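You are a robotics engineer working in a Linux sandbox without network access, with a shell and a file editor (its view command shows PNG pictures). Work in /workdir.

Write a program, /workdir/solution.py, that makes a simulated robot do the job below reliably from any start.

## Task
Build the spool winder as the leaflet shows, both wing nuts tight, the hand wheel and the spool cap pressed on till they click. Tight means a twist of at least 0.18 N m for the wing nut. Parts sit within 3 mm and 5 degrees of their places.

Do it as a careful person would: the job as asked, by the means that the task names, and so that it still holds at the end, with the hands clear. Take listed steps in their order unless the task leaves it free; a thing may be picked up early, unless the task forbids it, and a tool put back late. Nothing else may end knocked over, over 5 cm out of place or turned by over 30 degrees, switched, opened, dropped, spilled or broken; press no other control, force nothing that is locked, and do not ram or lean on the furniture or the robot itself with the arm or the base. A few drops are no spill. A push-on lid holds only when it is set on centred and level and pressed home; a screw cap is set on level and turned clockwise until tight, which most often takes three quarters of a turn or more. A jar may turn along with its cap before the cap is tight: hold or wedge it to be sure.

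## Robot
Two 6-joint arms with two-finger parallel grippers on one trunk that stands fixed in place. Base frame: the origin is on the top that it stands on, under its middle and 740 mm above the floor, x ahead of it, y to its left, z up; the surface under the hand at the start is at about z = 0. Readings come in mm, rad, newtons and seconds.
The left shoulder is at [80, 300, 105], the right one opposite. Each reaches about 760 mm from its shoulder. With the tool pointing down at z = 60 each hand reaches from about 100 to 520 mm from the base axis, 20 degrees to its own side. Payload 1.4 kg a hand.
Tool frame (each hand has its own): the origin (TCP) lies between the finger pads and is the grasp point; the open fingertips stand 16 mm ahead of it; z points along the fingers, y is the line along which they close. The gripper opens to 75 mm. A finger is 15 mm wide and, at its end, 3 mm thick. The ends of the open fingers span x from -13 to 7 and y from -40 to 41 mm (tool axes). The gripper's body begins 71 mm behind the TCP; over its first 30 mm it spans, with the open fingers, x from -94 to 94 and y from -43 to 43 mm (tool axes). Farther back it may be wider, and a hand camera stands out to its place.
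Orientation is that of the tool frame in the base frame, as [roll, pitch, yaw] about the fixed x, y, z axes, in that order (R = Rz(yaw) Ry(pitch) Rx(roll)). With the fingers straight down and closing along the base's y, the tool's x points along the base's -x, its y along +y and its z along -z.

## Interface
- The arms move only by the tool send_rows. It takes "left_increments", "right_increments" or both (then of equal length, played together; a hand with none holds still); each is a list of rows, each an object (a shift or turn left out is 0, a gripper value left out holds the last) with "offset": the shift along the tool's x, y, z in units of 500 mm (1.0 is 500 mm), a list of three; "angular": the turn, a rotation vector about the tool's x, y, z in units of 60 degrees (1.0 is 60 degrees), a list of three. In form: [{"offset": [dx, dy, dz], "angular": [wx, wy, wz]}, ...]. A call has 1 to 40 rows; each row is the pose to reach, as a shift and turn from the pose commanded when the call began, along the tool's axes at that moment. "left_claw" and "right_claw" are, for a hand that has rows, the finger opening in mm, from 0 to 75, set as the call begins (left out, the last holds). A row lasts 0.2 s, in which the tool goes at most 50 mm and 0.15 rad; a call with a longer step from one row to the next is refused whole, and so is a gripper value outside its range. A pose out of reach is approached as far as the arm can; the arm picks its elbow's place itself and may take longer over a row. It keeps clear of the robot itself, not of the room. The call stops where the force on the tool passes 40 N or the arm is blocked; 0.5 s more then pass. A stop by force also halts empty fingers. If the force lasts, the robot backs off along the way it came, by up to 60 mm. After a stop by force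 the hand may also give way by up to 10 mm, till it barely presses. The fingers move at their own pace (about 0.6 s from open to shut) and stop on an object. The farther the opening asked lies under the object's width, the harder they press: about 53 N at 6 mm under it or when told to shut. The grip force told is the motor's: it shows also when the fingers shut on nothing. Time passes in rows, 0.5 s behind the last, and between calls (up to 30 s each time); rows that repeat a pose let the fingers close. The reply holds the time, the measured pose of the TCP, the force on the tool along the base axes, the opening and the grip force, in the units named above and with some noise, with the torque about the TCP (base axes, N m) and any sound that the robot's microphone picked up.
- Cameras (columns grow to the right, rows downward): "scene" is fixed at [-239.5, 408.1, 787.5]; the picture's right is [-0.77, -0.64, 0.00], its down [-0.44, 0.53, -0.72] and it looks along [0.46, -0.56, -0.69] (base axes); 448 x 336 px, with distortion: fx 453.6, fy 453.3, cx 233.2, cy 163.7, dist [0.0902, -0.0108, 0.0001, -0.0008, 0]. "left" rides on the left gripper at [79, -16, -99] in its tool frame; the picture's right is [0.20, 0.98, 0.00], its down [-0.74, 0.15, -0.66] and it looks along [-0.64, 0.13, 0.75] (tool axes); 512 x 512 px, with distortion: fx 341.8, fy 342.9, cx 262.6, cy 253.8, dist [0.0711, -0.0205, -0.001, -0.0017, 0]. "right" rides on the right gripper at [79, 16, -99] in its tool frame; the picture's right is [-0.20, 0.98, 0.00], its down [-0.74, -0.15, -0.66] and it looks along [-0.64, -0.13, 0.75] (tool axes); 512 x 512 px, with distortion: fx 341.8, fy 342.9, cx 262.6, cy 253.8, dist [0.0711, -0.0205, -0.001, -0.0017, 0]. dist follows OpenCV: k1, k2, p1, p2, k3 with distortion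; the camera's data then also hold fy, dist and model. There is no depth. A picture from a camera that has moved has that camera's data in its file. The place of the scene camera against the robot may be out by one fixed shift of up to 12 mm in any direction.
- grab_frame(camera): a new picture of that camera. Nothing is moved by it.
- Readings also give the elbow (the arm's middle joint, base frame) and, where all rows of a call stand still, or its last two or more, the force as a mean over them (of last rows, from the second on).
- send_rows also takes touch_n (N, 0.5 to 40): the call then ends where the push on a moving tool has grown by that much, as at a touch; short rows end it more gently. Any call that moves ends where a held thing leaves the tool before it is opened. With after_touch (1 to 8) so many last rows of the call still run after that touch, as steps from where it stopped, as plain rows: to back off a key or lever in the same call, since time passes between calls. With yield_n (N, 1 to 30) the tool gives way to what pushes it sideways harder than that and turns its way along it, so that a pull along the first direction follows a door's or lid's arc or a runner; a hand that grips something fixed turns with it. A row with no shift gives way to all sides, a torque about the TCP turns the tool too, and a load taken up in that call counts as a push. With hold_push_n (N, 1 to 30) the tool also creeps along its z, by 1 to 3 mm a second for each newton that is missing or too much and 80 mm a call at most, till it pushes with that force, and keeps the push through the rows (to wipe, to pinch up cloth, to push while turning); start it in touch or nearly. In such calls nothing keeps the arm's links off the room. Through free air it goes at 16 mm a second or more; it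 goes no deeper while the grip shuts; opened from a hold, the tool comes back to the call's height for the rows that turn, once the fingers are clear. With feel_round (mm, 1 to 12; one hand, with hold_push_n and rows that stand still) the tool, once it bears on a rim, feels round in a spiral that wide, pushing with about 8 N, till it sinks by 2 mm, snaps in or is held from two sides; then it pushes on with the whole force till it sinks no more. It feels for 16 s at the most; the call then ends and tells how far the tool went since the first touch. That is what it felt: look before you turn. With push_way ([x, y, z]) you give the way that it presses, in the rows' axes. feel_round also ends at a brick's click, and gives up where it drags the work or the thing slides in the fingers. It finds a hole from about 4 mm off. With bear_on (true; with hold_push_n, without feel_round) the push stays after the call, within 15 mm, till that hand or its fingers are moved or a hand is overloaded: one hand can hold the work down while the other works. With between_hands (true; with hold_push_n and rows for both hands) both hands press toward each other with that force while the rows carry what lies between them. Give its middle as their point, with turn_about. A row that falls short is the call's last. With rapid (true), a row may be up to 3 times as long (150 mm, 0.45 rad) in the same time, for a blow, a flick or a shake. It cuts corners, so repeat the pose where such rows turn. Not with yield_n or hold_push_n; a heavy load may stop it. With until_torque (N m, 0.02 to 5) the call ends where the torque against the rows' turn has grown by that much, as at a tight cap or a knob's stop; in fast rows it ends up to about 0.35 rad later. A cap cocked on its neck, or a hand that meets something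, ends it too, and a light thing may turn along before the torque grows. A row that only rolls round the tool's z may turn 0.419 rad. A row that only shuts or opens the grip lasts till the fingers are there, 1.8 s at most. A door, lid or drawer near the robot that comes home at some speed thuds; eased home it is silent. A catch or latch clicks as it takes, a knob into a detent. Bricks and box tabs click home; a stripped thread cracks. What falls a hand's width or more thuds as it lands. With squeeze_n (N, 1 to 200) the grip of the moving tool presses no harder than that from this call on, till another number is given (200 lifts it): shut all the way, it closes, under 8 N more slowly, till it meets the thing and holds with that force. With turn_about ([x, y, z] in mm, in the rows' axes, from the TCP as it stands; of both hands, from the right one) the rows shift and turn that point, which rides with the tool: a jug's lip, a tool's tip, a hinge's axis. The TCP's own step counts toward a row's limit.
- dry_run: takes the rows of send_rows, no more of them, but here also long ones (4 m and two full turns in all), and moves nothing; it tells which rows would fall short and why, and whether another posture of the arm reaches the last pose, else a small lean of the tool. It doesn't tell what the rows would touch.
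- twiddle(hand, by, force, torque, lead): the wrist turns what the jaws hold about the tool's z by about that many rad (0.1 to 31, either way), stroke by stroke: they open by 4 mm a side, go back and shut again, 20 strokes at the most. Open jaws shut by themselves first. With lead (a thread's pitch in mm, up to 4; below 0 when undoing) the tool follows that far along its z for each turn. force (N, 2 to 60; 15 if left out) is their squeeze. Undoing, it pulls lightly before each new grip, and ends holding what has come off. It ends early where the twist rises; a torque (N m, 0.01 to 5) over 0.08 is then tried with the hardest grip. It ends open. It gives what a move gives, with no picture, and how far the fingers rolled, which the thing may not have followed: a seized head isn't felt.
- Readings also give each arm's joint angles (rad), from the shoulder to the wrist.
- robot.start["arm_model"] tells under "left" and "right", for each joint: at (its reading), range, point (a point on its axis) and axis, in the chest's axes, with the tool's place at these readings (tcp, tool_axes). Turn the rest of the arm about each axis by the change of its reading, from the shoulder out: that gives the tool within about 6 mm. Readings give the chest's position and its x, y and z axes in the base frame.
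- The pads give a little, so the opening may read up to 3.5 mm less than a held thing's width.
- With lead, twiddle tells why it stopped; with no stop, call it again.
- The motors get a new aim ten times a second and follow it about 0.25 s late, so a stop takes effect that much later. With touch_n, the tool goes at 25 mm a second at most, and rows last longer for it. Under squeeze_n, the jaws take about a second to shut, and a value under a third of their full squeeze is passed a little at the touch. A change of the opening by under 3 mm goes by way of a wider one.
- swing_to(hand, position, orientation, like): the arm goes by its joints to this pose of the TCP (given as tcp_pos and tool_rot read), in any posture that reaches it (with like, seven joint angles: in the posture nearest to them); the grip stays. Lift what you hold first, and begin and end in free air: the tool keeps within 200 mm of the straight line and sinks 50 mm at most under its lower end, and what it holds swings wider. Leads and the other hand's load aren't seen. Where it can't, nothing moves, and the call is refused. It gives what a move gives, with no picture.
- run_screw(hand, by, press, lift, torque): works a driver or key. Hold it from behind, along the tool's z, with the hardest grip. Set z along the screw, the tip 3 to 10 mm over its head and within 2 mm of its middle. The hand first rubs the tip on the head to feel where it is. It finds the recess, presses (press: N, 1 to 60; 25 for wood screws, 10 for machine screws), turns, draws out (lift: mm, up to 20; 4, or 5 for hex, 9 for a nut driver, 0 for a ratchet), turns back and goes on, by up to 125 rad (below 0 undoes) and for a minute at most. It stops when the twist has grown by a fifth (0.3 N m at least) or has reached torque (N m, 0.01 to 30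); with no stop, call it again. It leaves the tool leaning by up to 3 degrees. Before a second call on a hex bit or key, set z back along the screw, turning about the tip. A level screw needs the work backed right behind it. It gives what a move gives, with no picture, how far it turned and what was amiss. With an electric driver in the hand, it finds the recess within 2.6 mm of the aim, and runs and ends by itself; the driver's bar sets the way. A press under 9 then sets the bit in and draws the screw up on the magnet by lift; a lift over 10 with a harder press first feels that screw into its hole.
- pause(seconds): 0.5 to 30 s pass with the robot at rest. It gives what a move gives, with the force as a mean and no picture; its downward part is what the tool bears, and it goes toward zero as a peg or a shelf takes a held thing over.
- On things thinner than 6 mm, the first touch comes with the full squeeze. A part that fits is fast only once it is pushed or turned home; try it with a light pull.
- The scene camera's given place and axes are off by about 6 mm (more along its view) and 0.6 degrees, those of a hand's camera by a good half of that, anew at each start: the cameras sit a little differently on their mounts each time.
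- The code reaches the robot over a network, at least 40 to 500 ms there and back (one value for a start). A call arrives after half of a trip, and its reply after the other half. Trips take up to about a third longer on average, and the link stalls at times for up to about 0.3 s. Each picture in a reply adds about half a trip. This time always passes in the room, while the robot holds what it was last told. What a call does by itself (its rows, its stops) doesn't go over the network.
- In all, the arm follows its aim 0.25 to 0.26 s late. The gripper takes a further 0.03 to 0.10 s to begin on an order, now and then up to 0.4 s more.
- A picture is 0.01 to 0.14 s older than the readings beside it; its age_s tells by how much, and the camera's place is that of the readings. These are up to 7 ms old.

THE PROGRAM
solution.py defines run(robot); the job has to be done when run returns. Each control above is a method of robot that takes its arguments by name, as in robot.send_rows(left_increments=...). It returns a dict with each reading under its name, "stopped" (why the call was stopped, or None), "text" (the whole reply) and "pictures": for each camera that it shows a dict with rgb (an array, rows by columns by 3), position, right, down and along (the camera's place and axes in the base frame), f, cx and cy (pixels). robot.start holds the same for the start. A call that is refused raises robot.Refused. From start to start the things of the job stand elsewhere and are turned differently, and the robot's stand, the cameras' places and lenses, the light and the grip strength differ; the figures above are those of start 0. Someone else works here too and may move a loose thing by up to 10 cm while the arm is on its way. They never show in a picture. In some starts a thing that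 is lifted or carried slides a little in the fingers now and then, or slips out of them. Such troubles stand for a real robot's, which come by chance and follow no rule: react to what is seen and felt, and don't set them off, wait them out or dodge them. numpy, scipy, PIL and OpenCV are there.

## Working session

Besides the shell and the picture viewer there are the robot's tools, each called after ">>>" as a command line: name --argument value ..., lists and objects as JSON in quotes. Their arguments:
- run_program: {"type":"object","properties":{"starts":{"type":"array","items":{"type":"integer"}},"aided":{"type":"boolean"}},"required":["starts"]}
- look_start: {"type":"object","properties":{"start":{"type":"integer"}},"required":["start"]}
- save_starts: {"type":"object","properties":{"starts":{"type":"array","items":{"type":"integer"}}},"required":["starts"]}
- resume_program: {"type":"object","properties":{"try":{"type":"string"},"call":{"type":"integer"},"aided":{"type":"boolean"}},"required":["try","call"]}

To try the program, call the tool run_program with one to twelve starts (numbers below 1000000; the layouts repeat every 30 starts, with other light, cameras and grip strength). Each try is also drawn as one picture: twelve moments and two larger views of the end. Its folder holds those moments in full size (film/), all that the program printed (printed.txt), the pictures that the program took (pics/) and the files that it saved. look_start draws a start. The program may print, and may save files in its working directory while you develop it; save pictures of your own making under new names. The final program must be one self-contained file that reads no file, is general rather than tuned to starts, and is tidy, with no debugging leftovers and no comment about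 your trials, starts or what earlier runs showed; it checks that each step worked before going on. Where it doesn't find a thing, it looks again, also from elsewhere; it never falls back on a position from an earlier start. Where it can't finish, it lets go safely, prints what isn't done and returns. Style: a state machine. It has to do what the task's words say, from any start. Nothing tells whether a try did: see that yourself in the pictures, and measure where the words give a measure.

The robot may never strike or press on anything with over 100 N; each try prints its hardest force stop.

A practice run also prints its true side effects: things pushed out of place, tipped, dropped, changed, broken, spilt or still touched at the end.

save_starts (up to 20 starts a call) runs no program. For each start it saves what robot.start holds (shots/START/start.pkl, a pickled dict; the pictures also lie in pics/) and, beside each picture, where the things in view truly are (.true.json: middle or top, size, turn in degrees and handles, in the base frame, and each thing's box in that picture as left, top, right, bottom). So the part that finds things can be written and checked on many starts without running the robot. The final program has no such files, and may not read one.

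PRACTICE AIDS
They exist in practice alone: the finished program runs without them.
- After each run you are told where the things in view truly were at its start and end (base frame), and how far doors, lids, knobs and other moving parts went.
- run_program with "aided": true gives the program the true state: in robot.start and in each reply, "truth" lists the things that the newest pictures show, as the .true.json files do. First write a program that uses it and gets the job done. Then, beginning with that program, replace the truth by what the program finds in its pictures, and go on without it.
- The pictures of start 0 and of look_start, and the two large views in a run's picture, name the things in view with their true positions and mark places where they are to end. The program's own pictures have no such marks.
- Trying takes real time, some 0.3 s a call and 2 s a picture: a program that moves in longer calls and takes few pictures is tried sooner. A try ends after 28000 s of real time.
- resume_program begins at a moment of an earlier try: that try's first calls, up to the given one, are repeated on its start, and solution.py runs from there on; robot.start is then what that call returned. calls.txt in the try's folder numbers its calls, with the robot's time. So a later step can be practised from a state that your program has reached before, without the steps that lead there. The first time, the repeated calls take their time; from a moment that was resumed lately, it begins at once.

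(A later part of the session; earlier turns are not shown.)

```bash
cd /workdir; sed -n 1,420p src/h_job.py
```

```text
# ---------------------------------------------------------------- the job

# Radius, bearing, height, tilt and yaw of the poses from which each arm looks over the bench.
SURVEY = [(390, -45, 175, 15, 0), (390, -15, 175, 15, 0), (390, 15, 175, 15, 0), (390, 45, 175, 15, 0),
          (230, 30, 240, 22, 0), (290, -60, 155, 0, 0), (290, -20, 155, 0, -10), (280, 0, 160, -12, -85),
          (290, 20, 155, 0, 10), (280, 35, 160, -12, 85), (290, 60, 155, 0, 20), (165, 70, 155, 0, 0),
          (180, 35, 145, 0, -105), (165, 25, 155, 0, 0), (165, -25, 155, 0, 0), (180, -35, 145, 0, 105),
          (165, -70, 155, 0, 0)]
PARKED = (200, -70, 150)
GAP = 4.0               # height over the mouth at which a part is lined up
SEATED = 1.3            # a part is felt to be home when it is less than this above its seat
SEEN_SEATED = 2.2       # the same for what a picture shows
PROUD = 12.0            # up to this height above its seat a part can be let go and taken anew
PITCH = 1.0
THREAD = 6.05           # how far a wing nut runs down its stud
TIGHT = 0.33            # N m beyond the twist of a nut that runs freely
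MISSES = 4              # tries at the seat after which a part is put down and taken anew
PATIENCE = 260          # effort allowed for one step: 1 for each state and 10 for each setback


class Builder:
    """The state machine. Each state is a method that returns the next one."""

    def __init__(self, robot):
        self.arms, self.troubles = [Arm(robot, hand) for hand in SIDE], (Setback, robot.Refused)
        self.todo = list(LEAFLET)
        self.room = self.base = self.part = self.hold = self.grasp = None
        self.arm, self.holding = self.arms[-1], False
        self.origin = self.spot = None      # where the held part was taken, and where on the bench it is to go
        self.lost = None                    # a thing that has to be looked for
        self.pending = None                 # how to go on with a part that is to stay on its seat
        self.turn = self.level = self.stroke_end = self.stroke_length = 0.0
        self.unseen = 0                     # how often the part was sought on its seat since it was last held
        self.felt_on_seat = False
        self.effort = self.misses = 0
        self.failed, self.doubted, self.free_twists = [], [], []

    def advance(self, state):
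        self.effort += 1
        if self.effort > PATIENCE:
            return self.give_up()
        try:
            return state()
        except self.troubles as trouble:
            print(f"{state.__name__}: {trouble}")
            trace('SETBACK', state.__name__, trouble); self.setbacks = getattr(self, 'setbacks', 0) + 1  # DEV
            self.effort += 10
            return self.recover

    # ------------------------------------------------------------ helpers

    @property
    def step(self):
        return self.todo[0]

    def ways_to_seat(self):
        return [[self.base.frame @ frame for frame in self.step.way(turn)] for turn in self.step.turns]

    def over_seat(self, level, turn=None):
        """The tool pose that holds the part over its seat, with its underside at a level."""
        return self.base.frame @ self.step.frame(self.turn if turn is None else turn, level) @ self.grasp

    def on_base(self):
        """The frame of the held part on the base."""
        return inverse(self.base.frame) @ self.arm.tool @ inverse(self.grasp)

    def height(self):
        return self.on_base()[2, 3]

    def has_part(self):
        return -5.5 < self.arm.opening - self.hold.width < 2

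    def take_hold(self):
        self.arm.set_fingers(0)
        if not self.has_part():
            raise Setback(f"the fingers missed the {self.part.kind.name}")
        self.holding, self.unseen, self.felt_on_seat = True, 0, self.pending is not None

    def check_grip(self):
        self.part.frame = self.arm.tool @ inverse(self.grasp)
        if not self.has_part():
            raise Setback(f"the {self.part.kind.name} slipped out of the fingers")

    def let_go(self):
        arm = self.arm
        arm.set_fingers(max(self.hold.loose, arm.opening + 4))
        self.holding = False
        arm.lift(35, 8)

    def load(self):
        """Points of what the hand holds, in the tool frame."""
        return apply(inverse(self.grasp), self.part.kind.skin) if self.holding else np.zeros((0, 3))

    def rise(self):
        arm = self.arm
        for tool in islice(self.room.lofts(arm, arm.tool, arm.opening, self.load()), 0, None, 4):
            with suppress(NoWay):
                arm.play(arm.line(tool, 25))
                break
        if arm.adrift:
            arm.swing(arm.q)

    def travel(self, target, opening=None):
        """Goes up, across and down; a target that cannot be got to is noted for the planner."""
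        arm = self.arm
        if opening or arm.adrift:
            self.rise()
        if opening:
            arm.set_fingers(opening)
        try:
            arm.play(self.room.route(arm, target, arm.opening, self.load()) + arm.shake(arm.joints(target), rows=5))
        except NoWay:
            self.failed.append(target)
            raise

    def park(self):
        self.travel(around(self.arm.hand, *PARKED))

    def change_to(self, arm):
        if arm is not self.arm:
            self.park()
            self.arm = arm

    def see_on_bench(self, view, body):
        """Notes where exactly a picture from close by shows a loose thing."""
        others = self.room.others(body)
        if any(body in self.room.carried_by(other) for other in others):
            frame, share = body.frame, fit(view, body, (0.5, 0.5, 0.3, 0.02, 0.02, 0), others)[1] + 0.06
        else:
            turnable = body.lean > 0 or body.kind.period > 2
            start = settle(body, [view], 60 * DEG)[0] if turnable and body.kind.radius < 50 else body.frame
            frame, share = fit(view, Body(body.kind, start), (3, 3, 0, 0, 0, 0.05 * turnable), others,
                               search=shifts_within(5, 0.5))
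        trace('seen', body.kind.name, frame[:3, 3] - body.place, 'turn %.1f' % (norm(rotvec(frame @ inverse(body.frame))) / DEG), round(share, 2)); keep(view, 'approach', Body(body.kind, frame))  # DEV
        if share < 0.48:
            self.lost = body
            self.doubted.append(replace(body))
            raise Setback(f"the {body.kind.name} is not where it was")
        self.room.put(body, frame)

    def see_base(self, view, *in_front):
        """Follows the base, which slides easily, in a picture taken over the seat."""
        seat = apply(self.base.frame, (self.step.x, self.step.y, 0))
        old = self.base.frame  # DEV
        frame, share = track(view, self.base, seat, [*in_front, *self.room.others(self.base)])
        trace('   base', apply(frame, (self.step.x, self.step.y, 0)) - seat, 'yaw %.2f' % (wrap(yaw_of(frame) - yaw_of(old)) / DEG), 'z %.2f' % frame[2, 3], round(share, 2))  # DEV
        if share < 0.45:
            keep(view, 'baselost', self.base)  # DEV
            self.lost = self.base
            raise Setback("the base is not where it was")
        self.base.frame = frame

    def see_on_seat(self, view, level, reach):
        """The level at which a picture shows the part on the axis of its seat, and the share of its edges."""
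        part = Body(self.step.kind, self.base.frame @ self.step.frame(self.turn, level))
        frame, share = fit(view, part, (0.1, 0.1, 2, 0, 0, 0.05 * (part.kind.period > 0)), [self.base],
                           search=np.arange(-2, reach + 0.1, 0.25)[:, None] * UP)
        trace('   on seat', apply(inverse(self.base.frame @ self.step.frame(0)), frame[:3, 3]), round(share, 2)); keep(view, 'seat', Body(part.kind, frame), self.base)  # DEV
        return (inverse(self.base.frame) @ frame)[2, 3], share

    def find_on_seat(self, level, reach):
        """The same for a part that has been let go, in a new picture."""
        view = self.arm.look()
        self.part.frame = self.base.frame @ self.step.frame(self.turn, level)
        self.see_base(view, self.part)
        level, share = self.see_on_seat(view, level, reach)
        self.unseen += 1
        if share < 0.33:
            raise Setback(f"the {self.part.kind.name} is not on its seat")
        return level, share

    def see_in_hand(self, view, level=None):
        """Measures the grasp anew; a part that rests on something is known to be at that level."""
        part, resting = self.part, level is not None
        part.frame = view.tool @ inverse(self.grasp)
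        old, axes = part.frame, rz(yaw_of(view.tool @ pose(rz(np.pi / 2))) - np.pi / 2)  # DEV
        if resting:
            part.frame = shift(z=level - (inverse(self.base.frame) @ part.frame)[2, 3]) @ part.frame
        frame, share = fit_held(view, part, resting, 0.3 - 0.08 * resting * min(self.misses, 3))
        trace('   in hand', (frame[:3, 3] - old[:3, 3]) @ axes, rotvec(frame @ inverse(old)) @ axes / DEG, round(share, 2)); keep(view, 'hand', Body(part.kind, frame))  # DEV
        if share > 0.35:
            part.frame, self.grasp = frame, inverse(frame) @ view.tool

    def on_stud(self, level):
        """Whether the held nut, which rests at about this level, is seen to be centred on its stud."""
        view = self.arm.look()
        self.check_grip()
        self.see_base(view, self.part)
        self.see_in_hand(view, level)
        trace('thread', self.on_base()[:3, 3] - self.step.frame(0)[:3, 3])  # DEV
        return norm(self.on_base()[:2, 3] - (self.step.x, self.step.y)) < 1.3 + 0.1 * self.misses

    def landing(self):
        """By how much the part would miss the mouth if only the shoulder sank, the gap, and its rates by joint."""
        arm, step = self.arm, self.step
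        bottom = (arm.tool @ inverse(self.grasp))[:3, 3]
        rates = jacobian(arm.hand, arm.q + arm.model.errors[:6])
        rates = rates[:3] + np.cross(rates[3:].T, bottom - arm.tool[:3, 3]).T
        miss = bottom - apply(self.base.frame, (step.x, step.y, step.mouth - 0.5))
        return miss - rates[:, 1] * miss[2] / rates[2, 1], miss[2] - 0.5, rates

    def sink(self):
        """Jiggles the part down, a few mm at a time, till it is home or stays put."""
        arm, before = self.arm, np.inf
        while self.step.z + SEATED < self.height() < before - 1.5:
            before = self.height()
            path = arm.line(self.over_seat(max(before - 6, self.step.z - 3)), 2, lead=0.5)
            arm.play([q + 0.4 * SHAKE * (-1) ** i for i, q in enumerate(path)] + path[-1:])
            trace('   sunk', self.on_base()[:3, 3] - self.step.frame(0)[:3, 3], arm.reply[arm.hand + '_force'])  # DEV

    def stroke(self, start, end, lift=0.0):
        """Joint angles that take the hand round the stud."""
        turns = np.linspace(start, end, int(abs(end - start) / 0.125) + 2)
        return self.arm.follow([self.over_seat(self.level + lift, turn) for turn in turns])

    def screw_to(self, turn, force):
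        """Turns the held nut while bearing down on it, and reckons how far down that takes it."""
        self.arm.play([self.arm.bearing_down(q, force) for q in self.stroke(self.turn, turn)])
        self.level, self.turn = max(self.level - PITCH * (self.turn - turn) / (2 * np.pi), self.step.z), turn

    def shift_grasp(self, strokes):
        """Moves the grasp back round the nut; after an odd quarter turn it is on the tips of the wings."""
        angle = strokes * self.stroke_length
        self.grasp, self.stroke_end = pose(rz(angle)) @ self.grasp, self.stroke_end - angle
        self.hold = HOLDS[NUT] if abs(self.grasp[1, 1]) > 0.5 else WING_TIPS

    def ease_off(self, force):
        self.arm.play([self.arm.bearing_down(self.arm.q, share * force) for share in (0.7, 0.4, 0.15)]
                      + self.arm.shake(self.arm.q, 0.5, 3))

    # ------------------------------------------------------------ finding and choosing

    def survey(self):
        """Looks over the whole bench, calibrates the arms and takes stock."""
        views = []
        for arm in self.arms:
            for spot in SURVEY:
                arm.swing(backward(arm.hand, around(arm.hand, *spot)))
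                views.append(arm.look())
            arm.swing(backward(arm.hand, around(arm.hand, *PARKED)))
        models, miss = calibrate(views)
        trace('calibrated', round(miss, 2)); keep_survey(views, models)  # DEV
        if miss > 1.0:
            raise Setback("the pictures of the bench do not agree")
        for arm in self.arms:
            arm.model = models[arm.hand]
        bodies = take_stock(views, [BASE, HOLDER], ROBOT_PARTS, close_to((300, -150, 0)))
        if len(bodies) < 2:
            raise Setback("the base or the axles are not in sight")
        self.base, holder = sorted(bodies, key=lambda body: body.kind is HOLDER)
        bodies += take_stock(views, [step.kind for step in LEAFLET if step.kind is not AXLE],
                             ROBOT_PARTS + bodies, close_to(self.base.place))
        self.room = Room(views, bodies + axles_in(holder, views))
        return self.choose

    def search(self):
        """Looks for a thing round the place where it was, and then all over the bench."""
        lost, room, views = self.lost, self.room, [self.arm.look()]
        near, on_plate = area_round(lost, 130), [(PLATE, area_round(self.base, 0))] * (lost.kind in FALLS)
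        lookouts = [(arm, backward(arm.hand, around(arm.hand, *spot))) for arm, spot in product(self.arms, SURVEY)
                    if not self.holding or (arm is self.arm and spot[0] > 200)]
        known = room.others(lost, *room.carried_by(lost)) + ROBOT_PARTS + self.doubted[-3:-1]
        nearest = best_lookouts([arm.model.camera(q) for arm, q in lookouts], ground_grid(near)[::8, ::8])
        for chosen, area in ((nearest, near), (sorted(set(range(len(lookouts))) - set(nearest)), BENCH_AREA)):
            for arm, q in (lookouts[i] for i in chosen):
                with suppress(NoWay):
                    self.change_to(arm)
                    self.travel(arm.model.tool(q), None if self.holding else FULLY_OPEN)
                    views.append(arm.look())
                    keep(views[-1], 'search')  # DEV
            for found in take_stock(views, [lost.kind], known, room.whereabouts(lost, self.base),
                                    [(0.0, area), *on_plate], leans_of(lost.kind)):
                trace('found', lost.kind.name, found.place, 'lean', found.lean, 'moved', found.place - lost.place)  # DEV
                room.put(lost, found.frame)
                room.account_for(lost)
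                self.lost = None
                return self.recover
        self.doubted = []
        self.effort += PATIENCE / 4
        raise Setback(f"the {lost.kind.name} is nowhere to be seen")

    def choose(self):
        """Picks the part, arm and grasp for the next step."""
        if not self.todo:
            return self.finish
        step = self.step
        if not step.turns:
            return self.read_square
        planners = [Planner(self.room, self.arms, body, self.failed)
                    for body in self.room.bodies if body.kind is step.kind]
        if not planners:
            self.lost = Body(step.kind, self.base.frame)
            return self.search
        ways, self.spot = self.ways_to_seat(), None
        move = cheapest(planner.direct(planner.part.frame, ways) for planner in planners
                        if not planner.part.lean or step.kind in (AXLE, POST))
        detour = cheapest(planner.detour(ways) for planner in planners if move.cost > DETOUR + 1)
        if detour.cost < move.cost:
            move, self.spot = detour, detour.way[-1]
        if not move.arm:
            self.lost = planners[0].part
            self.doubted.append(replace(self.lost))
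            raise Setback(f"there is no way to take the {step.kind.name} to its seat")
        self.change_to(move.arm)
        self.part, self.hold, self.grasp = move.part, move.hold, move.grasp
        self.turn = yaw_of(inverse(self.base.frame) @ move.way[0])
        trace('==', step.kind.name, move.arm.hand, self.part.place, 'lean', self.part.lean, 'cost', round(move.cost, 1), 'tilt', *(round(np.degrees(np.arcsin(-(f @ self.grasp)[2, 0]))) for f in (self.part.frame, move.way[0])), 'turn', round(self.turn / DEG), '' if self.spot is None else f'FERRY {self.spot[:2, 3]}')  # DEV
        return self.approach

    def read_square(self):
        """Looks how the square end of the crank is turned, since the hand wheel has to match it."""
        step = self.step
        move = Planner(self.room, self.arms, Body(CAP, self.base.frame @ step.frame(0))).viewing()
        if not move.arm:
            raise Setback("there is no way to look at the crank")
        self.change_to(move.arm)
        self.travel(move.way[0] @ move.grasp, FULLY_OPEN)
        view = self.arm.look()
        self.see_base(view)
        turn = square_turn(view, self.base.frame @ step.frame(0, step.mouth))
        trace('square', round(turn / DEG, 1)); keep(view, 'square', Body(CRANK, self.base.frame @ step.frame(turn, PLATE)))  # DEV
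        self.todo[0] = replace(step, turns=tuple(turn + np.arange(4) * np.pi / 2))
        return self.choose

    # ------------------------------------------------------------ fetching

    def approach(self):
        """Goes over the part and looks where exactly it is."""
        part, room, before = self.part, self.room, self.part.frame
        above = shift(*self.hold.above(part.kind, before @ self.grasp)) @ before @ self.grasp
        self.travel(above, self.hold.wide)
        self.failed.append(above)
        view = self.arm.look()
        for body in [other for other in room.bodies if part in room.carried_by(other)] + [part]:
            self.see_on_bench(view, body)
        change = inverse(before) @ part.frame
        if norm(change[:3, 3]) < 4 and norm(rotvec(change)) < 15 * DEG:
            return self.pick
        self.failed.pop()
        return self.choose

    def pick(self):
        """Takes the part, which the fingers centre and bring in line with their pads."""
        arm, part, target = self.arm, self.part, self.part.frame @ self.grasp
        arm.go(target, 12)
        off = arm.tool[:3, 3] - target[:3, 3]
        if off[2] > 3.5 or norm(off) > 7:
            raise Setback("the fingers came down on something")
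        self.take_hold()
        trace('closed', arm.opening, 'off', off)  # DEV
        self.grasp = inverse(pose(squared(self.grasp)[:3, :3].T, apply(inverse(arm.tool), part.place) * (1, 0, 1)))
        self.origin, arm.clicked = part.frame, False
        self.room.bodies.remove(part)
        arm.lift(16, 5)
        return self.carry

    def carry(self):
        self.check_grip()
        self.travel(self.over_seat(self.step.mouth + HOVER) if self.spot is None
                    else shift(z=HOVER) @ self.spot @ self.grasp)
        self.check_grip()
        return self.align if self.spot is None else self.set_down

    def set_down(self):
        """Puts the part on the bench, from where it can be taken with a better grasp."""
        arm = self.arm
        self.see_in_hand(arm.look())
        arm.go(shift(z=-0.7) @ self.spot @ self.grasp, 5)
        trace('set down', (arm.tool @ inverse(self.grasp))[:3, 3] - self.spot[:3, 3], arm.reply[arm.hand + '_force'])  # DEV
        self.room.put(self.part, self.spot)
        self.lost, self.misses = self.part if self.spot[2, 2] < 0.999 else None, 0
        self.let_go()
        return self.search if self.lost else self.choose

    # ------------------------------------------------------------ fitting

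    def align(self):
        """Brings the part just over the mouth of its seat, with both in the picture."""
        arm, part = self.arm, self.part
        view = arm.look()
        self.see_in_hand(view)
        self.see_base(view, part)
        # After repeated misses the aim wanders round the place that the pictures give.
        aside = rz(2.4 * self.misses) @ (0.6 * np.sqrt(max(self.misses - 1, 0)), 0, 0)
        _, _, rates = self.landing()
        arm.go(shift(*aside + rates[:, 1] * GAP / rates[2, 1]) @ self.over_seat(self.step.mouth), 6)
        lag = np.zeros(6)
        for attempt in range(6):
            self.check_grip()
            self.see_base(arm.look(), part)
            miss, gap, rates = self.landing()
            trace('   miss', miss, 'gap', round(gap, 2))  # DEV
            if norm(miss - aside) < 0.5 + 0.08 * attempt:
                break
            lag += arm.aim - arm.q
            q = np.where(WRIST, arm.q + lag / (attempt + 1.7), arm.aim)
            q[3:5] -= np.linalg.solve(rates[:2, 3:5], (miss - aside)[:2])
            arm.play(arm.shake(q, WRIST))
        return self.land

    def land(self):
        """Lowers the part into the mouth by the shoulder alone, so that the other joints stay stuck."""
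        arm = self.arm
        _, gap, rates = self.landing()
        landed = arm.aim.copy()
        landed[1] = arm.q[1] + FRICTION_LAG[1] - (gap + 4) / rates[2, 1]
        arm.play(np.linspace(arm.aim, landed, 8)[2:])
        trace('landed', round(self.height() - self.step.mouth, 2), arm.reply[arm.hand + '_force'])  # DEV
        self.check_grip()
        return self.start_thread if self.step.kind is NUT else self.work_down

    def work_down(self):
        """Works the part down to its seat; where it hangs, it is lifted and turned a little."""
        arm, step = self.arm, self.step
        for nudge in (1, -2, 1.5, 0):
            self.sink()
            if arm.clicked and step.clicks or self.height() < (step.mouth - 3 if step.clicks else step.z + SEATED):
                return self.press
```

```bash
cd /workdir; sed -n 420,640p src/h_job.py
```

```text
                return self.press
            if not nudge or (self.height() > step.mouth - 2 and step.kind is not WHEEL):
                break
            level = self.height() + 3
            self.turn += nudge * step.nudge
            trace('   nudge', nudge)  # DEV
            arm.play(arm.line(shift(z=3) @ arm.tool))
            arm.go(self.over_seat(level))
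        view = arm.look()
        self.check_grip()
        self.see_base(view, self.part)
        self.misses += 1
        if self.height() > step.mouth - 2:
            self.see_in_hand(view, step.mouth)
        elif self.see_on_seat(view, step.z, PROUD)[0] < step.z + SEATED:
            return self.press
        elif self.misses % 2 == 0 and self.height() < min(step.mouth - 4, step.z + PROUD - 1):
            return self.press
        raise Setback(f"the {step.kind.name} does not go down")

    def press(self):
        """Pushes the part home: lightly, or harder and harder till it clicks."""
        arm, step = self.arm, self.step
        self.pending = self.revisit
        for force in (8, 12, 16, 20, 24) if step.clicks else (4,):
            arm.play(arm.shake(arm.bearing_down(arm.joints(self.over_seat(self.height())), force), 0.7, 5))
            trace('   pressed', force, self.on_base()[:3, 3] - step.frame(0)[:3, 3], arm.reply[arm.hand + '_force'], arm.clicked)  # DEV
            if arm.clicked:
                break
        self.ease_off(force)
        return self.release

    def release(self):
        self.turn = yaw_of(self.on_base())
        self.let_go()
        return self.verify

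    def revisit(self):
        self.travel(self.over_seat(self.step.z + 35 + 12 * self.unseen), self.hold.wide)
        return self.verify

    def verify(self):
        """Ticks the step off if the part is clearly seen on its seat; else takes hold of it again."""
        step = self.step
        self.level, share = self.find_on_seat(step.z, PROUD)
        proud = self.level > step.z + (1.0 if step.clicks and not self.arm.clicked else SEEN_SEATED)
        trace('VERIFY', step.kind.name, round(self.level - step.z, 2))  # DEV
        if proud or (share < 0.55 and not self.felt_on_seat):
            if step.kind is NUT:
                return self.straddle
            self.arm.set_fingers(self.hold.loose)
            self.arm.go(self.over_seat(self.level), 10)
            self.take_hold()
            self.pending = None
            return self.work_down
        self.base.kind = joined(self.base.kind, step.kind, step.frame(self.turn))
        self.base.frame = upright(*self.base.place[:2], 0, yaw_of(self.base.frame))
        self.todo.pop(0)
        self.effort, self.misses, self.failed, self.doubted, self.pending = 0, 0, [], [], None
        self.setbacks = 0  # DEV
        return self.choose

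    # ------------------------------------------------------------ wing nuts

    def start_thread(self):
        """Gives the nut its first stroke, and lets go if it is seen to sit on its stud both before and after."""
        arm, step, first = self.arm, self.step, self.turn + BACK_TURN
        arm.play(arm.shake(arm.bearing_down(arm.q, 3), 0.7))
        if self.on_stud(step.mouth - 0.4):
            self.level, self.pending = step.z + THREAD, self.straddle
            self.screw_to(first - FIRST_STROKE, 3.5)
            self.ease_off(3)
            if self.on_stud(step.mouth - 0.75):
                self.turn = yaw_of(self.on_base())
                self.let_go()
                return self.straddle
            self.screw_to(first, 0)
        self.pending, self.misses = None, self.misses + 1
        raise Setback("the wing nut is beside its stud")

    def straddle(self):
        """Brings the open fingers down round the nut, in a posture that suits the strokes."""
        arms = sorted(self.arms, key=lambda arm: arm is not self.arm)
        move = Planner(self.room, arms, self.part, self.failed).winding(self.base.frame @ self.step.frame(0))
        if not move.arm:
            raise Setback("there is no room to turn the wing nut")
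        self.change_to(move.arm)
        self.failed.append(move.way[0] @ move.grasp)
        start, self.stroke_end = (yaw_of(inverse(self.base.frame) @ move.way[i]) for i in (0, -1))
        self.grasp, self.stroke_length, self.free_twists = move.grasp, (start - self.stroke_end) % (2 * np.pi), [0.05]
        self.shift_grasp(np.ceil((self.stroke_end + 0.06 - self.turn) / self.stroke_length))
        trace('straddle', move.arm.hand, round(move.cost, 1), 'tilt', round(np.degrees(np.arcsin(-self.grasp[2, 0]))), round(self.turn / DEG), round(self.stroke_end / DEG), 'length', round(self.stroke_length / DEG))  # DEV
        self.travel(self.over_seat(self.level + 25), PAST_WINGS)
        self.see_base(self.arm.look(), self.part)
        self.arm.go(self.over_seat(self.level + 0.5), 10)
        return self.regrip

    def regrip(self):
        """Looks whether the nut is as far down as reckoned, and takes hold of it again."""
        seen, _ = self.find_on_seat(self.level, 2)
        trace('regrip seen %.2f reckoned %.2f' % (seen - self.step.z, self.level - self.step.z), self.on_base()[:3, 3] - (self.step.x, self.step.y, self.level))  # DEV
        self.level = max(np.clip(self.level, seen - 2, seen + 1.2), self.step.z)
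        if norm(self.on_base()[:3, 3] - (self.step.x, self.step.y, self.level)) > 1.8:
            self.arm.go(self.over_seat(self.level + 0.5))
        self.take_hold()
        return self.wind

    def wind(self):
        """Turns the nut briskly, to the end of the stroke or till it is half a turn from its seat."""
        free = 2 * np.pi * ((self.level - self.step.z) / PITCH - 0.5)
        if free > 0.3:
            self.screw_to(max(self.turn - free, self.stroke_end), 2.5)
            self.free_twists.append(self.arm.twist)
            trace('   wound', self.on_base()[:3, 3] - self.step.frame(0)[:3, 3], self.arm.twist)  # DEV
        return self.tighten if self.turn > self.stroke_end else self.reach_back

    def tighten(self):
        """Turns on by small steps, bearing down so that the base stays put, till the nut holds back."""
        arm, force, twists = self.arm, HOLD_DOWN, [0.0]
        arm.play([arm.bearing_down(arm.q, share * force) for share in (0.25, 0.5, 0.75, 1)])
        while self.turn > self.stroke_end and np.mean(twists[-2:]) < TIGHT:
            self.screw_to(max(self.turn - (4 if twists[-1] > 0.12 else 9) * DEG, self.stroke_end), force)
            twists.append(arm.twist - np.median(self.free_twists))
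        trace('   tighten to %.0f' % (self.turn / DEG), 'level %.2f' % (self.level - self.step.z), np.array(twists[1:]))  # DEV
        self.ease_off(force)
        if np.mean(twists[-2:]) < TIGHT:
            return self.reach_back
        self.pending = self.revisit
        return self.release

    def reach_back(self):
        """Opens past the wings and goes back for the next stroke."""
        arm = self.arm
        arm.set_fingers(PAST_WINGS)
        self.holding, back = False, self.stroke(self.turn, self.turn + self.stroke_length, lift=3)
        self.shift_grasp(1)
        arm.play(back + arm.shake(arm.joints(self.over_seat(self.level + 0.5)), rows=6))
        return self.regrip

    # ------------------------------------------------------------ setbacks and the end

    def recover(self):
        """Gets the hand into the open after a setback and decides where to go on."""
        if self.room is None:
            return self.survey
        arm = self.arm
        if self.holding and self.pending:
            self.holding, self.turn = False, yaw_of(self.on_base())
        if self.holding and not self.has_part():
            self.note_fall()
        if arm.tool[2, 3] < TRAVEL_LEVEL:
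            with suppress(NoWay):
                arm.play([arm.q])
            if self.part and not self.holding:
                self.let_go()
            arm.lift(45, 4)
        self.rise()
        if self.pending and self.unseen >= 3:
            self.pending, self.lost = None, self.part
            self.room.put(self.part, self.part.frame)
        if self.lost:
            return self.search
        return self.pending or (self.try_again if self.holding else self.choose)

    def note_fall(self):
        """Guesses where a part that slipped has got to: on to its seat, back into the holder, or on the bench."""
        part, way = self.part, (self.arm.tool - self.origin)[:3, 3] * (1, 1, 0)
        self.holding = False
        if norm(self.on_base()[:2, 3] - (self.step.x, self.step.y)) < 6:
            self.pending = self.revisit
            return
        self.room.put(part, self.origin)
        if part.kind is not AXLE or norm(way) > 25:
            part.frame, self.lost = shift(*0.8 * way) @ self.origin, part

    def try_again(self):
        """Takes the held part to its seat once more, unless that keeps failing."""
        planner = Planner(self.room, self.arms, self.part, self.failed)
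        move = planner.carrying(self.arm, self.grasp, self.ways_to_seat())
        if self.spot is not None or not move.arm or self.misses >= MISSES:
            return self.put_aside
        self.turn = yaw_of(inverse(self.base.frame) @ move.way[0])
        return self.carry

    def put_aside(self):
        """Chooses a place on the bench for the held part, so that its step can begin afresh."""
        planner = Planner(self.room, self.arms, self.part, self.failed)
        move = planner.carrying(self.arm, self.grasp, sum(planner.spots(0, self.arm.tool[:3, 3])[:20], []))
        if move.arm:
            self.spot, self.todo[0] = move.way[-1], LEAFLET[-len(self.todo)]
        return self.carry

    def give_up(self):
        """Puts down what the hand still holds, and ends."""
        with suppress(*self.troubles):
            self.recover()
            if self.holding:
                self.put_aside()
                if self.carry() == self.set_down:
                    self.set_down()
        return self.finish()

    def finish(self):
        if self.room:
            with suppress(*self.troubles):
                self.park()
        print("Not done: " + ", ".join(step.kind.name for step in self.todo) if self.todo else "The winder is built.")


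def run(robot):
    builder = Builder(robot)
    state = builder.survey
    while state:
        state = builder.advance(state)
```

```bash
cd /workdir; cat src/f_room.py src/g_plan.py
```

```text
# ---------------------------------------------------------------- keeping clear of things

TRAVEL_LEVEL = 100.0
ANY_TURN = tuple(np.arange(-180, 180, 15) * DEG)
ROBOT_PARTS = [Body(Kind("mast", "", (disc(55, 0, 38), disc(39, 0, 110), disc(28, 0, 700, x=-10))), np.eye(4)),
               *(Body(Kind("arm foot", "", (disc(38, 0, 75), Solid(42, 108, 0, 0, 5))), shift(*root))
                 for root in ROOT.values())]


def read_map(cells, points):
    return sample(cells, (points[:, 1::-1] - BENCH_AREA[0, ::-1]) / CELL, cv2.INTER_NEAREST)


class Room:
    """What is known to stand on the bench: modelled bodies, and a height map of everything else."""

    def __init__(self, views, bodies):
        self.bodies, grid = bodies, ground_grid(BENCH_AREA)
        evidence = mosaic(views, "bench", 0.0, BENCH_AREA)
        apart = np.min([solid.outside(apply(inverse(body.frame), grid))
                        for body in bodies + ROBOT_PARTS for solid in body.kind.solids], 0)
        bare = cv2.medianBlur(np.uint8((evidence > 0.05) | (apart < 14)), 7)
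        self.open_bench = cv2.erode(bare, np.ones((15, 15), np.uint8)) > 0
        self.foreign = cv2.dilate(np.uint8((cv2.blur(evidence, (3, 3)) < -0.1) & (apart > 14)), np.ones((7, 7)))
        covered = cv2.medianBlur(np.uint8((evidence < -0.6) & (apart > 22)), 7) > 0
        heights = np.zeros(covered.shape, np.float32)
        heights[covered] = self.carve(grid[covered], views)
        # Where the bench is hidden from a line across it up to its far edge, a leaflet leans over it.
        behind = np.cumprod(bare[::-1] == 0, 0)[::-1] * np.maximum.accumulate(covered, 0)
        foot = behind.argmax(0)
        across = np.min([np.abs(foot - np.roll(foot, by)) for by in (-4, 4)], 0) < 3
        heights = np.where(behind, across * np.minimum(2 * CELL * np.cumsum(behind * covered, 0), 270), heights)
        # The sides of these things are uncertain, so the map has a wide, a middling and a narrow layer.
        self.heights = np.dstack([cv2.morphologyEx(np.float32(heights), change, np.ones((1, size), np.uint8))
                                  for change, size in ((cv2.MORPH_DILATE, 9), (cv2.MORPH_DILATE, 3), (cv2.MORPH_ERODE, 5))])

    @staticmethod
    def carve(cells, views):
        """How high each cell may be built up, since no picture shows the bench through it."""
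        heights = np.full(len(cells), 8.0)
        for level in range(8, 72, 8):
            solid = np.flatnonzero(heights == level)
            for view in views:
                pixels = view.project(cells[solid] + level * UP)
                seen = np.flatnonzero(view.sees(pixels))
                solid = np.delete(solid, seen[likeness("bench", tints(view, pixels[seen])) > 0.9])
            heights[solid] += 8
        return heights

    def clearance(self, points, ignore=()):
        """Least distance of points from anything but the bare bench."""
        height = read_map(self.heights, points)
        least = np.where(height > 0, np.maximum(0.5 * (points[:, 2:] - height), (3, 1.2, 0)), 50).min()
        for body in self.bodies + ROBOT_PARTS:
            if body not in ignore and norm(points[:, :2] - body.place[:2]).min() < body.kind.radius + 75:
                least = min(least, body.distance(points).min())
        return least

    def hand_clearance(self, tools, opening, part):
        """Room left round a hand that deals with a part; the palm is given a wider berth than the fingers."""
        fingers, heels, palm = (np.vstack([apply(tool, points) for tool in tools])
                                for points in hand_points(round(opening)))
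        fingers[:, 2] = np.maximum(fingers[:, 2], part.floor + 3)
        return min(self.clearance(np.vstack([fingers, heels - 2 * UP]), [part]), self.clearance(palm, [part]) / 2,
                   heels[:, 2].min() + 1.5, palm[:, 2].min() - 3)

    def others(self, *bodies):
        return [body for body in self.bodies if body not in bodies]

    def carried_by(self, body):
        """The axles that stand in a holder."""
        return [other for other in self.others(body) if body.kind is HOLDER and body.distance(other.place) < -2]

    def put(self, body, frame):
        """Notes a body at a new place, turned as little as its symmetry allows, with all that it carries."""
        if body.kind.period and not body.lean and frame[2, 2] > 0.9:
            turn = yaw_of(frame) - yaw_of(body.frame)
            frame = frame @ pose(rz(wrap(turn, body.kind.period) - turn))
        for rider in self.carried_by(body):
            rider.frame = frame @ inverse(body.frame) @ rider.frame
        body.frame, self.bodies = frame, self.others(body) + [body]

    def account_for(self, body):
        """Takes a body that has been recognised late out of the maps."""
        under = body.distance(ground_grid(BENCH_AREA)) < 20
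        self.heights[under] = self.foreign[under] = 0

    def whereabouts(self, lost, base):
        """How likely a find is to be the lost body; one that has moved must be where nothing else was seen."""
        def likely(find):
            if find.floor:
                local = apply(inverse(base.frame), find.middle)
                return -1.0 if BASE.solids[0].outside(local) > -4 else -0.2 * (LETTERING.outside(local) < 3)
            taken = read_map(self.foreign, find.middle[None])[0]
            return close_to(lost.place)(find) + (lost in self.bodies) * (-0.3 if taken else 0.08)
        return likely

    def free_spots(self, part, lean):
        """For each place on the bare bench, the frames in which a part could be put down there at a lean."""
        grid = ground_grid(BENCH_AREA) + UP
        free = self.open_bench & (np.min([body.distance(grid) for body in self.others(part) + ROBOT_PARTS], 0) > 20)
        for x, y in product(range(150, 460, 50), range(-550, 310, 50)):
            frames = [upright(x, y, 0, turn) @ lying(part.kind, lean) for turn in ANY_TURN]
            cells = [((apply(frame, part.kind.skin)[:, :2] - BENCH_AREA[0]) / CELL).astype(int) for frame in frames]
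            frames = [frame for frame, under in zip(frames, cells) if free[tuple(under.T)].all()]
            if frames:
                yield frames

    def lofts(self, arm, tool, opening, load):
        """Poses above the given one from which the arm can travel, the most straight above it first."""
        points = np.vstack([*hand_points(round(opening)), load])
        out, own = (tool[:3, 3] - ROOT[arm.hand]) * (1, 1, 0), arm.own_clearance(arm.joints(tool), opening)
        ways = sorted(product((0, 15, 30, 60, 100, 150), (0, 5, 10, 15, 22, 30, 40, -20, -40), (0, 40, 80)),
                      key=lambda way: way[0] + 0.7 * abs(way[1]) + way[2])
        for pull, lean, ahead in ways:
            axes = rot(lean * DEG * np.cross(unit(out), UP)) @ tool[:3, :3]
            raised = pose(axes, tool[:3, 3] + pull * np.sign(300 - norm(out)) * unit(out) + (ahead, 0, 0))
            raised[2, 3] = max(TRAVEL_LEVEL - (points @ axes[2]).min(), tool[2, 3])
            if arm.margin(raised) > 0.08 and self.clearance(apply(raised, points)) > 6:
                with suppress(NoWay):
                    passed = [arm.own_clearance(q, opening) for q in arm.line(raised, 25, tool, lead=0)]
                    if passed[-1] > 12 and min(passed) > min(own - 2, 10):
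                        yield raised
        raise NoWay("there is no room to raise the hand")

    def route(self, arm, target, opening, load=np.zeros((0, 3))):
        """Joint angles that lead up, across and down to the target; `load` are points of a held part."""
        points = np.vstack([*hand_points(round(opening)), load])
        start, end = (next(self.lofts(arm, tool, opening, load)) for tool in (arm.tool, target))
        for radii, ahead in product(((0, 900), (220, 400), (250, 330), (190, 190)), (-np.inf, 200)):
            corners = [arm.joints(start)]
            for tool in (start, end):
                out = (tool[:3, 3] - ROOT[arm.hand]) * (1, 1, 0)
                aside = shift(*(np.clip(norm(out), *radii) - norm(out)) * unit(out)) @ tool
                aside[0, 3] = max(aside[0, 3], ahead)
                if norm(aside[:3, 3] - tool[:3, 3]) > 1 and arm.margin(aside) > 0.05:
                    corners.append(arm.joints(aside))
            corners.append(arm.joints(end))
            passed = [q for a, b in zip(corners, corners[1:])
                      for q in np.linspace(a, b, int(8 * np.abs(b - a).max()) + 1)]
            if (self.clearance(np.vstack([apply(arm.model.tool(q), points) for q in passed])) > 3
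                    and min(arm.own_clearance(q, opening) for q in passed) > 10):
                return arm.line(start, 30) + corners[1:] + arm.line(target, 35, end)
        raise NoWay("there is no clear way across the bench")


# ---------------------------------------------------------------- the leaflet, and how to hold each part

TILTS = tuple(np.array([10, 0, 18, 26, -10, 33, -17, 40, -24, 46, -30, -36]) * DEG)
STEEP = 20 * DEG        # beyond this tilt the camera cannot tell well enough how a part sits in the fingers
DETOUR = 6.0            # cost of putting a part down on the way to its seat


@dataclass(frozen=True)
class Hold:
    """Where the fingers take a part: its width there, and the height down to which they reach.

    `cant` tells by how many degrees the hand may lean sideways to get the part out of a corner.
    """
    width: float
    low: float
    cant: float = 0.0
    turns: tuple = ANY_TURN

    def tool(self, turn, tilt, cant=0.0):
        """The tool in the frame of the part; a leaning finger grips near its lower corner."""
        x, low = 3 * np.clip(tilt / (20 * DEG), -1, 1), max(self.low, 1.5 + abs(cant) * self.wide / 2)
        return pose(grip(turn, tilt, cant), (low + (5.5 - abs(x)) * np.sin(abs(tilt))) * UP) @ shift(-x, 0, -16)

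    def above(self, kind, tool):
        """The shift from the grasp to where the hand first looks; a hand that leans back or aside comes in aslant."""
        way = UP - tool[2, 1] * tool[:3, 1] if tool[2, 0] < 0.2 else tool[:3, 2]
        return max(42, kind.height - self.low + 10) * way / way[2]

    @property
    def wide(self):
        return min(self.width + 14, FULLY_OPEN)

    @property
    def loose(self):
        return self.width + 9


@dataclass(frozen=True)
class LyingHold(Hold):
    """Takes a part that lies as in the frame `rest` across its axis, at the level `low` along that axis."""
    rest: np.ndarray = None

    def tool(self, turn, tilt, cant=0.0):
        tip = pose(grip(turn, tilt, cant), apply(self.rest, self.low * UP)) @ shift(z=4)
        tip[2, 3] = max(tip[2, 3], 0.5 + 5.5 * np.sin(abs(tilt)) + abs(cant) * self.width / 2)
        return inverse(self.rest) @ tip @ shift(z=-16)


def squared(grasp):
    """A grasp turned so that the pads lie along the axis of the part."""
    across = grasp[:3, 1]
    return pose(rot(np.arcsin(across[2]) * unit(np.cross(UP, across))) @ grasp[:3, :3], grasp[:3, 3])


HOLDS = {AXLE: Hold(8, 15), CRANK: Hold(14, 12.5, 9), SMALL_IDLER: Hold(31, 2, 7), LARGE_IDLER: Hold(43, 2, 6),
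         SPINDLE: Hold(14, 19, 7), PILLAR: Hold(16, 3, 14), BRIDGE: Hold(26, 1.8, 6, (0, np.pi)),
         NUT: Hold(14, 2, 7, (0, np.pi)), COLLAR: Hold(36, 1.8, 4), WHEEL: Hold(56, 7, 8),
         SPOOL: Hold(58, 16, 8), CAP: Hold(26, 3, 13), POST: Hold(16, 22, 9), ROLLER: Hold(22, 1.8, 14)}


@dataclass(frozen=True)
class Step:
    """One part and its seat on the base. Its underside first meets something at the level `mouth`."""
    kind: Kind
    x: float
    y: float
    z: float
    mouth: float
    turns: tuple = ANY_TURN
    clicks: bool = False

    @property
    def nudge(self):
        """The turn that may free the part where it hangs."""
        return 0.8 * np.pi / self.kind.teeth if self.kind.teeth else (0.6 if self.kind is BRIDGE else 10) * DEG

    def frame(self, turn, level=None):
        return upright(self.x, self.y, self.z if level is None else level, turn)

    def way(self, turn):
        """Frames on the base through which the part gets to its seat."""
        if self.kind is NUT:
            return [self.frame(turn, self.mouth + HOVER)] + [self.frame(turn + BACK_TURN - by, self.mouth - 2)
                                                             for by in np.linspace(0, FIRST_STROKE, 10)]
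        return [self.frame(turn, level) for level in np.linspace(self.mouth + HOVER, self.z, 3)]


AXLE_TOP, STUD_TOP, BRIDGE_TOP, SHAFT_TOP = 38.0, 44.8, 37.9, 72.8
HOVER = 15.0
FIRST_STROKE = 135 * DEG
BACK_TURN = 25 * DEG    # of the first stroke, kept in hand to get a nut off its stud again
PAST_WINGS = 42.0       # opening with which the fingers pass the wings of a nut
HOLD_DOWN = 13.0        # force on a nut that keeps the base from turning with it
WING_TIPS = Hold(30, 2)
LEAFLET = (*(Step(AXLE, x, ROW, 4, PLATE) for x in AXLE_X),
           *(Step(kind, x, ROW, PLATE, AXLE_TOP) for kind, x in zip((CRANK, SMALL_IDLER, LARGE_IDLER, SPINDLE), AXLE_X)),
           *(Step(PILLAR, x, ROW, PLATE, STUD_TOP) for x in STUD_X),
           Step(BRIDGE, 0, ROW, 30, SHAFT_TOP, turns=(0,)),
           *(Step(NUT, x, ROW, BRIDGE_TOP, STUD_TOP) for x in STUD_X),
           Step(COLLAR, AXLE_X[3], ROW, BRIDGE_TOP, SHAFT_TOP),
           Step(WHEEL, AXLE_X[0], ROW, 40, 50, turns=(), clicks=True),
           Step(SPOOL, AXLE_X[3], ROW, 45.7, SHAFT_TOP),
           Step(CAP, AXLE_X[3], ROW, SHAFT_TOP, 80.7, clicks=True),
           Step(POST, 0, POST_Y, 4.2, PLATE),
           Step(ROLLER, 0, POST_Y, 51.2, 68.2))


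@dataclass
class Move:
    """A way to take a part somewhere: `grasp` is the tool in the part's frame, `way` the frames it passes."""
    cost: float = np.inf
    arm: Arm = None
    part: Body = None
    hold: Hold = None
    grasp: np.ndarray = None
    way: list = None


def cheapest(moves):
    return min(moves, key=lambda move: move.cost, default=Move())


def lowered_to(frame):
    return [shift(z=height) @ frame for height in (30, 15, 0)]


class Planner:
    """Chooses arm, grasp and turn for a part; `failed` are tool poses that did not work before."""

    def __init__(self, room, arms, part, failed=()):
        self.room, self.arms, self.part, self.failed = room, arms, part, failed
        self.hold, self.known = HOLDS[part.kind], {}
        if part.lean:
            fall = FALLS[part.kind]
            self.hold = LyingHold(fall.width, fall.level, 12, (0, np.pi), lying(part.kind, part.lean))

    def awkwardness(self, arm, way, grasp, opening, force=0):
        tools = [frame @ grasp for frame in way]
        key = arm.hand, opening, len(way), (tools[-1].round(3) + 0.0).tobytes()
            self.known[key] = self.posture_cost(arm, tools, opening, force)

    def posture_cost(self, arm, tools, opening, force):
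        """Cost of the postures along a way; infinite if one is out of reach or touches something."""
        if any(arm.margin(tool) < 0.08 for tool in tools[::-1]):
            return np.inf
        joints = [arm.joints(tool) for tool in tools]
        own = min(arm.own_clearance(arm.bearing_down(q, push), opening) for q, push in product(joints, {0, force}))
        clearance = self.room.hand_clearance(tools, opening, self.part) if own > -10 else 0
        if clearance < 0.5:
            return np.inf
        return ((joints[0][5] + joints[-1][5]) ** 2 / 8 + 4 * ramp(min(map(arm.margin, tools)), 0.35, 0.08)
                + 5 * ramp(clearance, 6, 0) / clearance + 100 * ramp(own, 18, -10) ** 3
                + 30 * sum(ramp(np.linalg.norm((tools[0] - bad)[:3, :3]), 0.6, 0) for bad in self.failed
                           if norm((tools[0] - bad)[:3, 3]) < 20))

    def carrying(self, arm, grasp, ways):
        """The best of some ways for a part that is held with this grasp."""
        return cheapest(Move(self.awkwardness(arm, way, grasp, self.hold.loose), arm, self.part, self.hold, grasp, way)
                        for way in ways)

    def direct(self, start, ways, to_seat=True):
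        """The best move that takes the part from a frame along one of the ways."""
        best, cants = Move(), (0,) if to_seat else np.array([0, 1, -1]) * self.hold.cant * DEG
        for cant, tilt, arm, turn in product(cants, TILTS, self.arms, self.hold.turns):
            grasp, cost = self.hold.tool(turn, tilt, cant), ((tilt - TILTS[0]) / (22 * DEG)) ** 2 + 4 * (cant != 0)
            if to_seat:
                cost = 2.5 * cost + 12 * (abs(grasp[2, 0]) > np.sin(STEEP))
            if cost < best.cost:
                above = self.hold.above(self.part.kind, start @ grasp)
                way = [shift(*share * above) @ start for share in (1, 0.6, 0.3, 0)]
                cost += 0.5 * self.awkwardness(arm, way, grasp, self.hold.wide)
            if cost < best.cost:
                move = self.carrying(arm, squared(grasp), ways)
                best = cheapest([best, replace(move, cost=move.cost + cost, grasp=grasp)])
        return best

    def spots(self, lean, goal):
        """For each free place, the ways down to it; places between the part and its goal come first."""
        spots = sorted(self.room.free_spots(self.part, lean),
                       key=lambda frames: norm(norm(frames[0][:3, 3] - np.array([goal, self.part.place]))))
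        return [[lowered_to(frame) for frame in frames] for frames in spots]

    def by_way_of_bench(self, ways):
        """The first of two moves, for a part that cannot go any of the ways in one."""
        options = []
        for spot in self.spots(self.part.lean, ways[0][-1][:3, 3]):
            for ends in [spot] if self.hold.turns == ANY_TURN else [[way] for way in spot[::3]]:
                first = self.direct(self.part.frame, ends, to_seat=False)
                second = self.direct(first.way[-1], ways) if first.arm else first
                if second.arm:
                    options.append(replace(first, cost=first.cost + DETOUR + second.cost))
            if len(options) >= 6:
                break
        return cheapest(options)

    def detour(self, ways):
        """A move to another place on the bench that helps the part on: one that rights it, or else shifts it."""
        if self.part.lean:
            ways = sum(self.spots(FALLS[self.part.kind].rests[self.part.lean], ways[0][-1][:3, 3])[:10], [])
            move = self.direct(self.part.frame, ways, to_seat=False)
            if move.arm:
                return move
        return self.by_way_of_bench(ways)

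    def viewing(self):
        """The best posture from which to look at the part."""
        above = [[shift(z=50) @ self.part.frame]]
        return cheapest(self.carrying(arm, self.hold.tool(turn, TILTS[0]), above)
                        for arm, turn in product(self.arms, ANY_TURN))

    def winding(self, seat):
        """The best half turn, or else quarter turn, in which to wind a nut down to its seat, again and again."""
        best = Move()
        for quarters, tilt, arm, turn in product((2, 1), sorted(TILTS, key=abs), self.arms, ANY_TURN):
            cost = (tilt / (10 * DEG)) ** 2 + (arm is not self.arms[0]) + 10 * (quarters == 1)
            if cost < best.cost:
                grasp = self.hold.tool(0, tilt)
                way = [seat @ pose(rz(turn - i * np.pi / 14)) for i in range(7 * quarters + 1)]
                cost += self.awkwardness(arm, way, grasp, PAST_WINGS, HOLD_DOWN)
                best = cheapest([best, Move(cost, arm, self.part, self.hold, grasp, way)])
        return best
```

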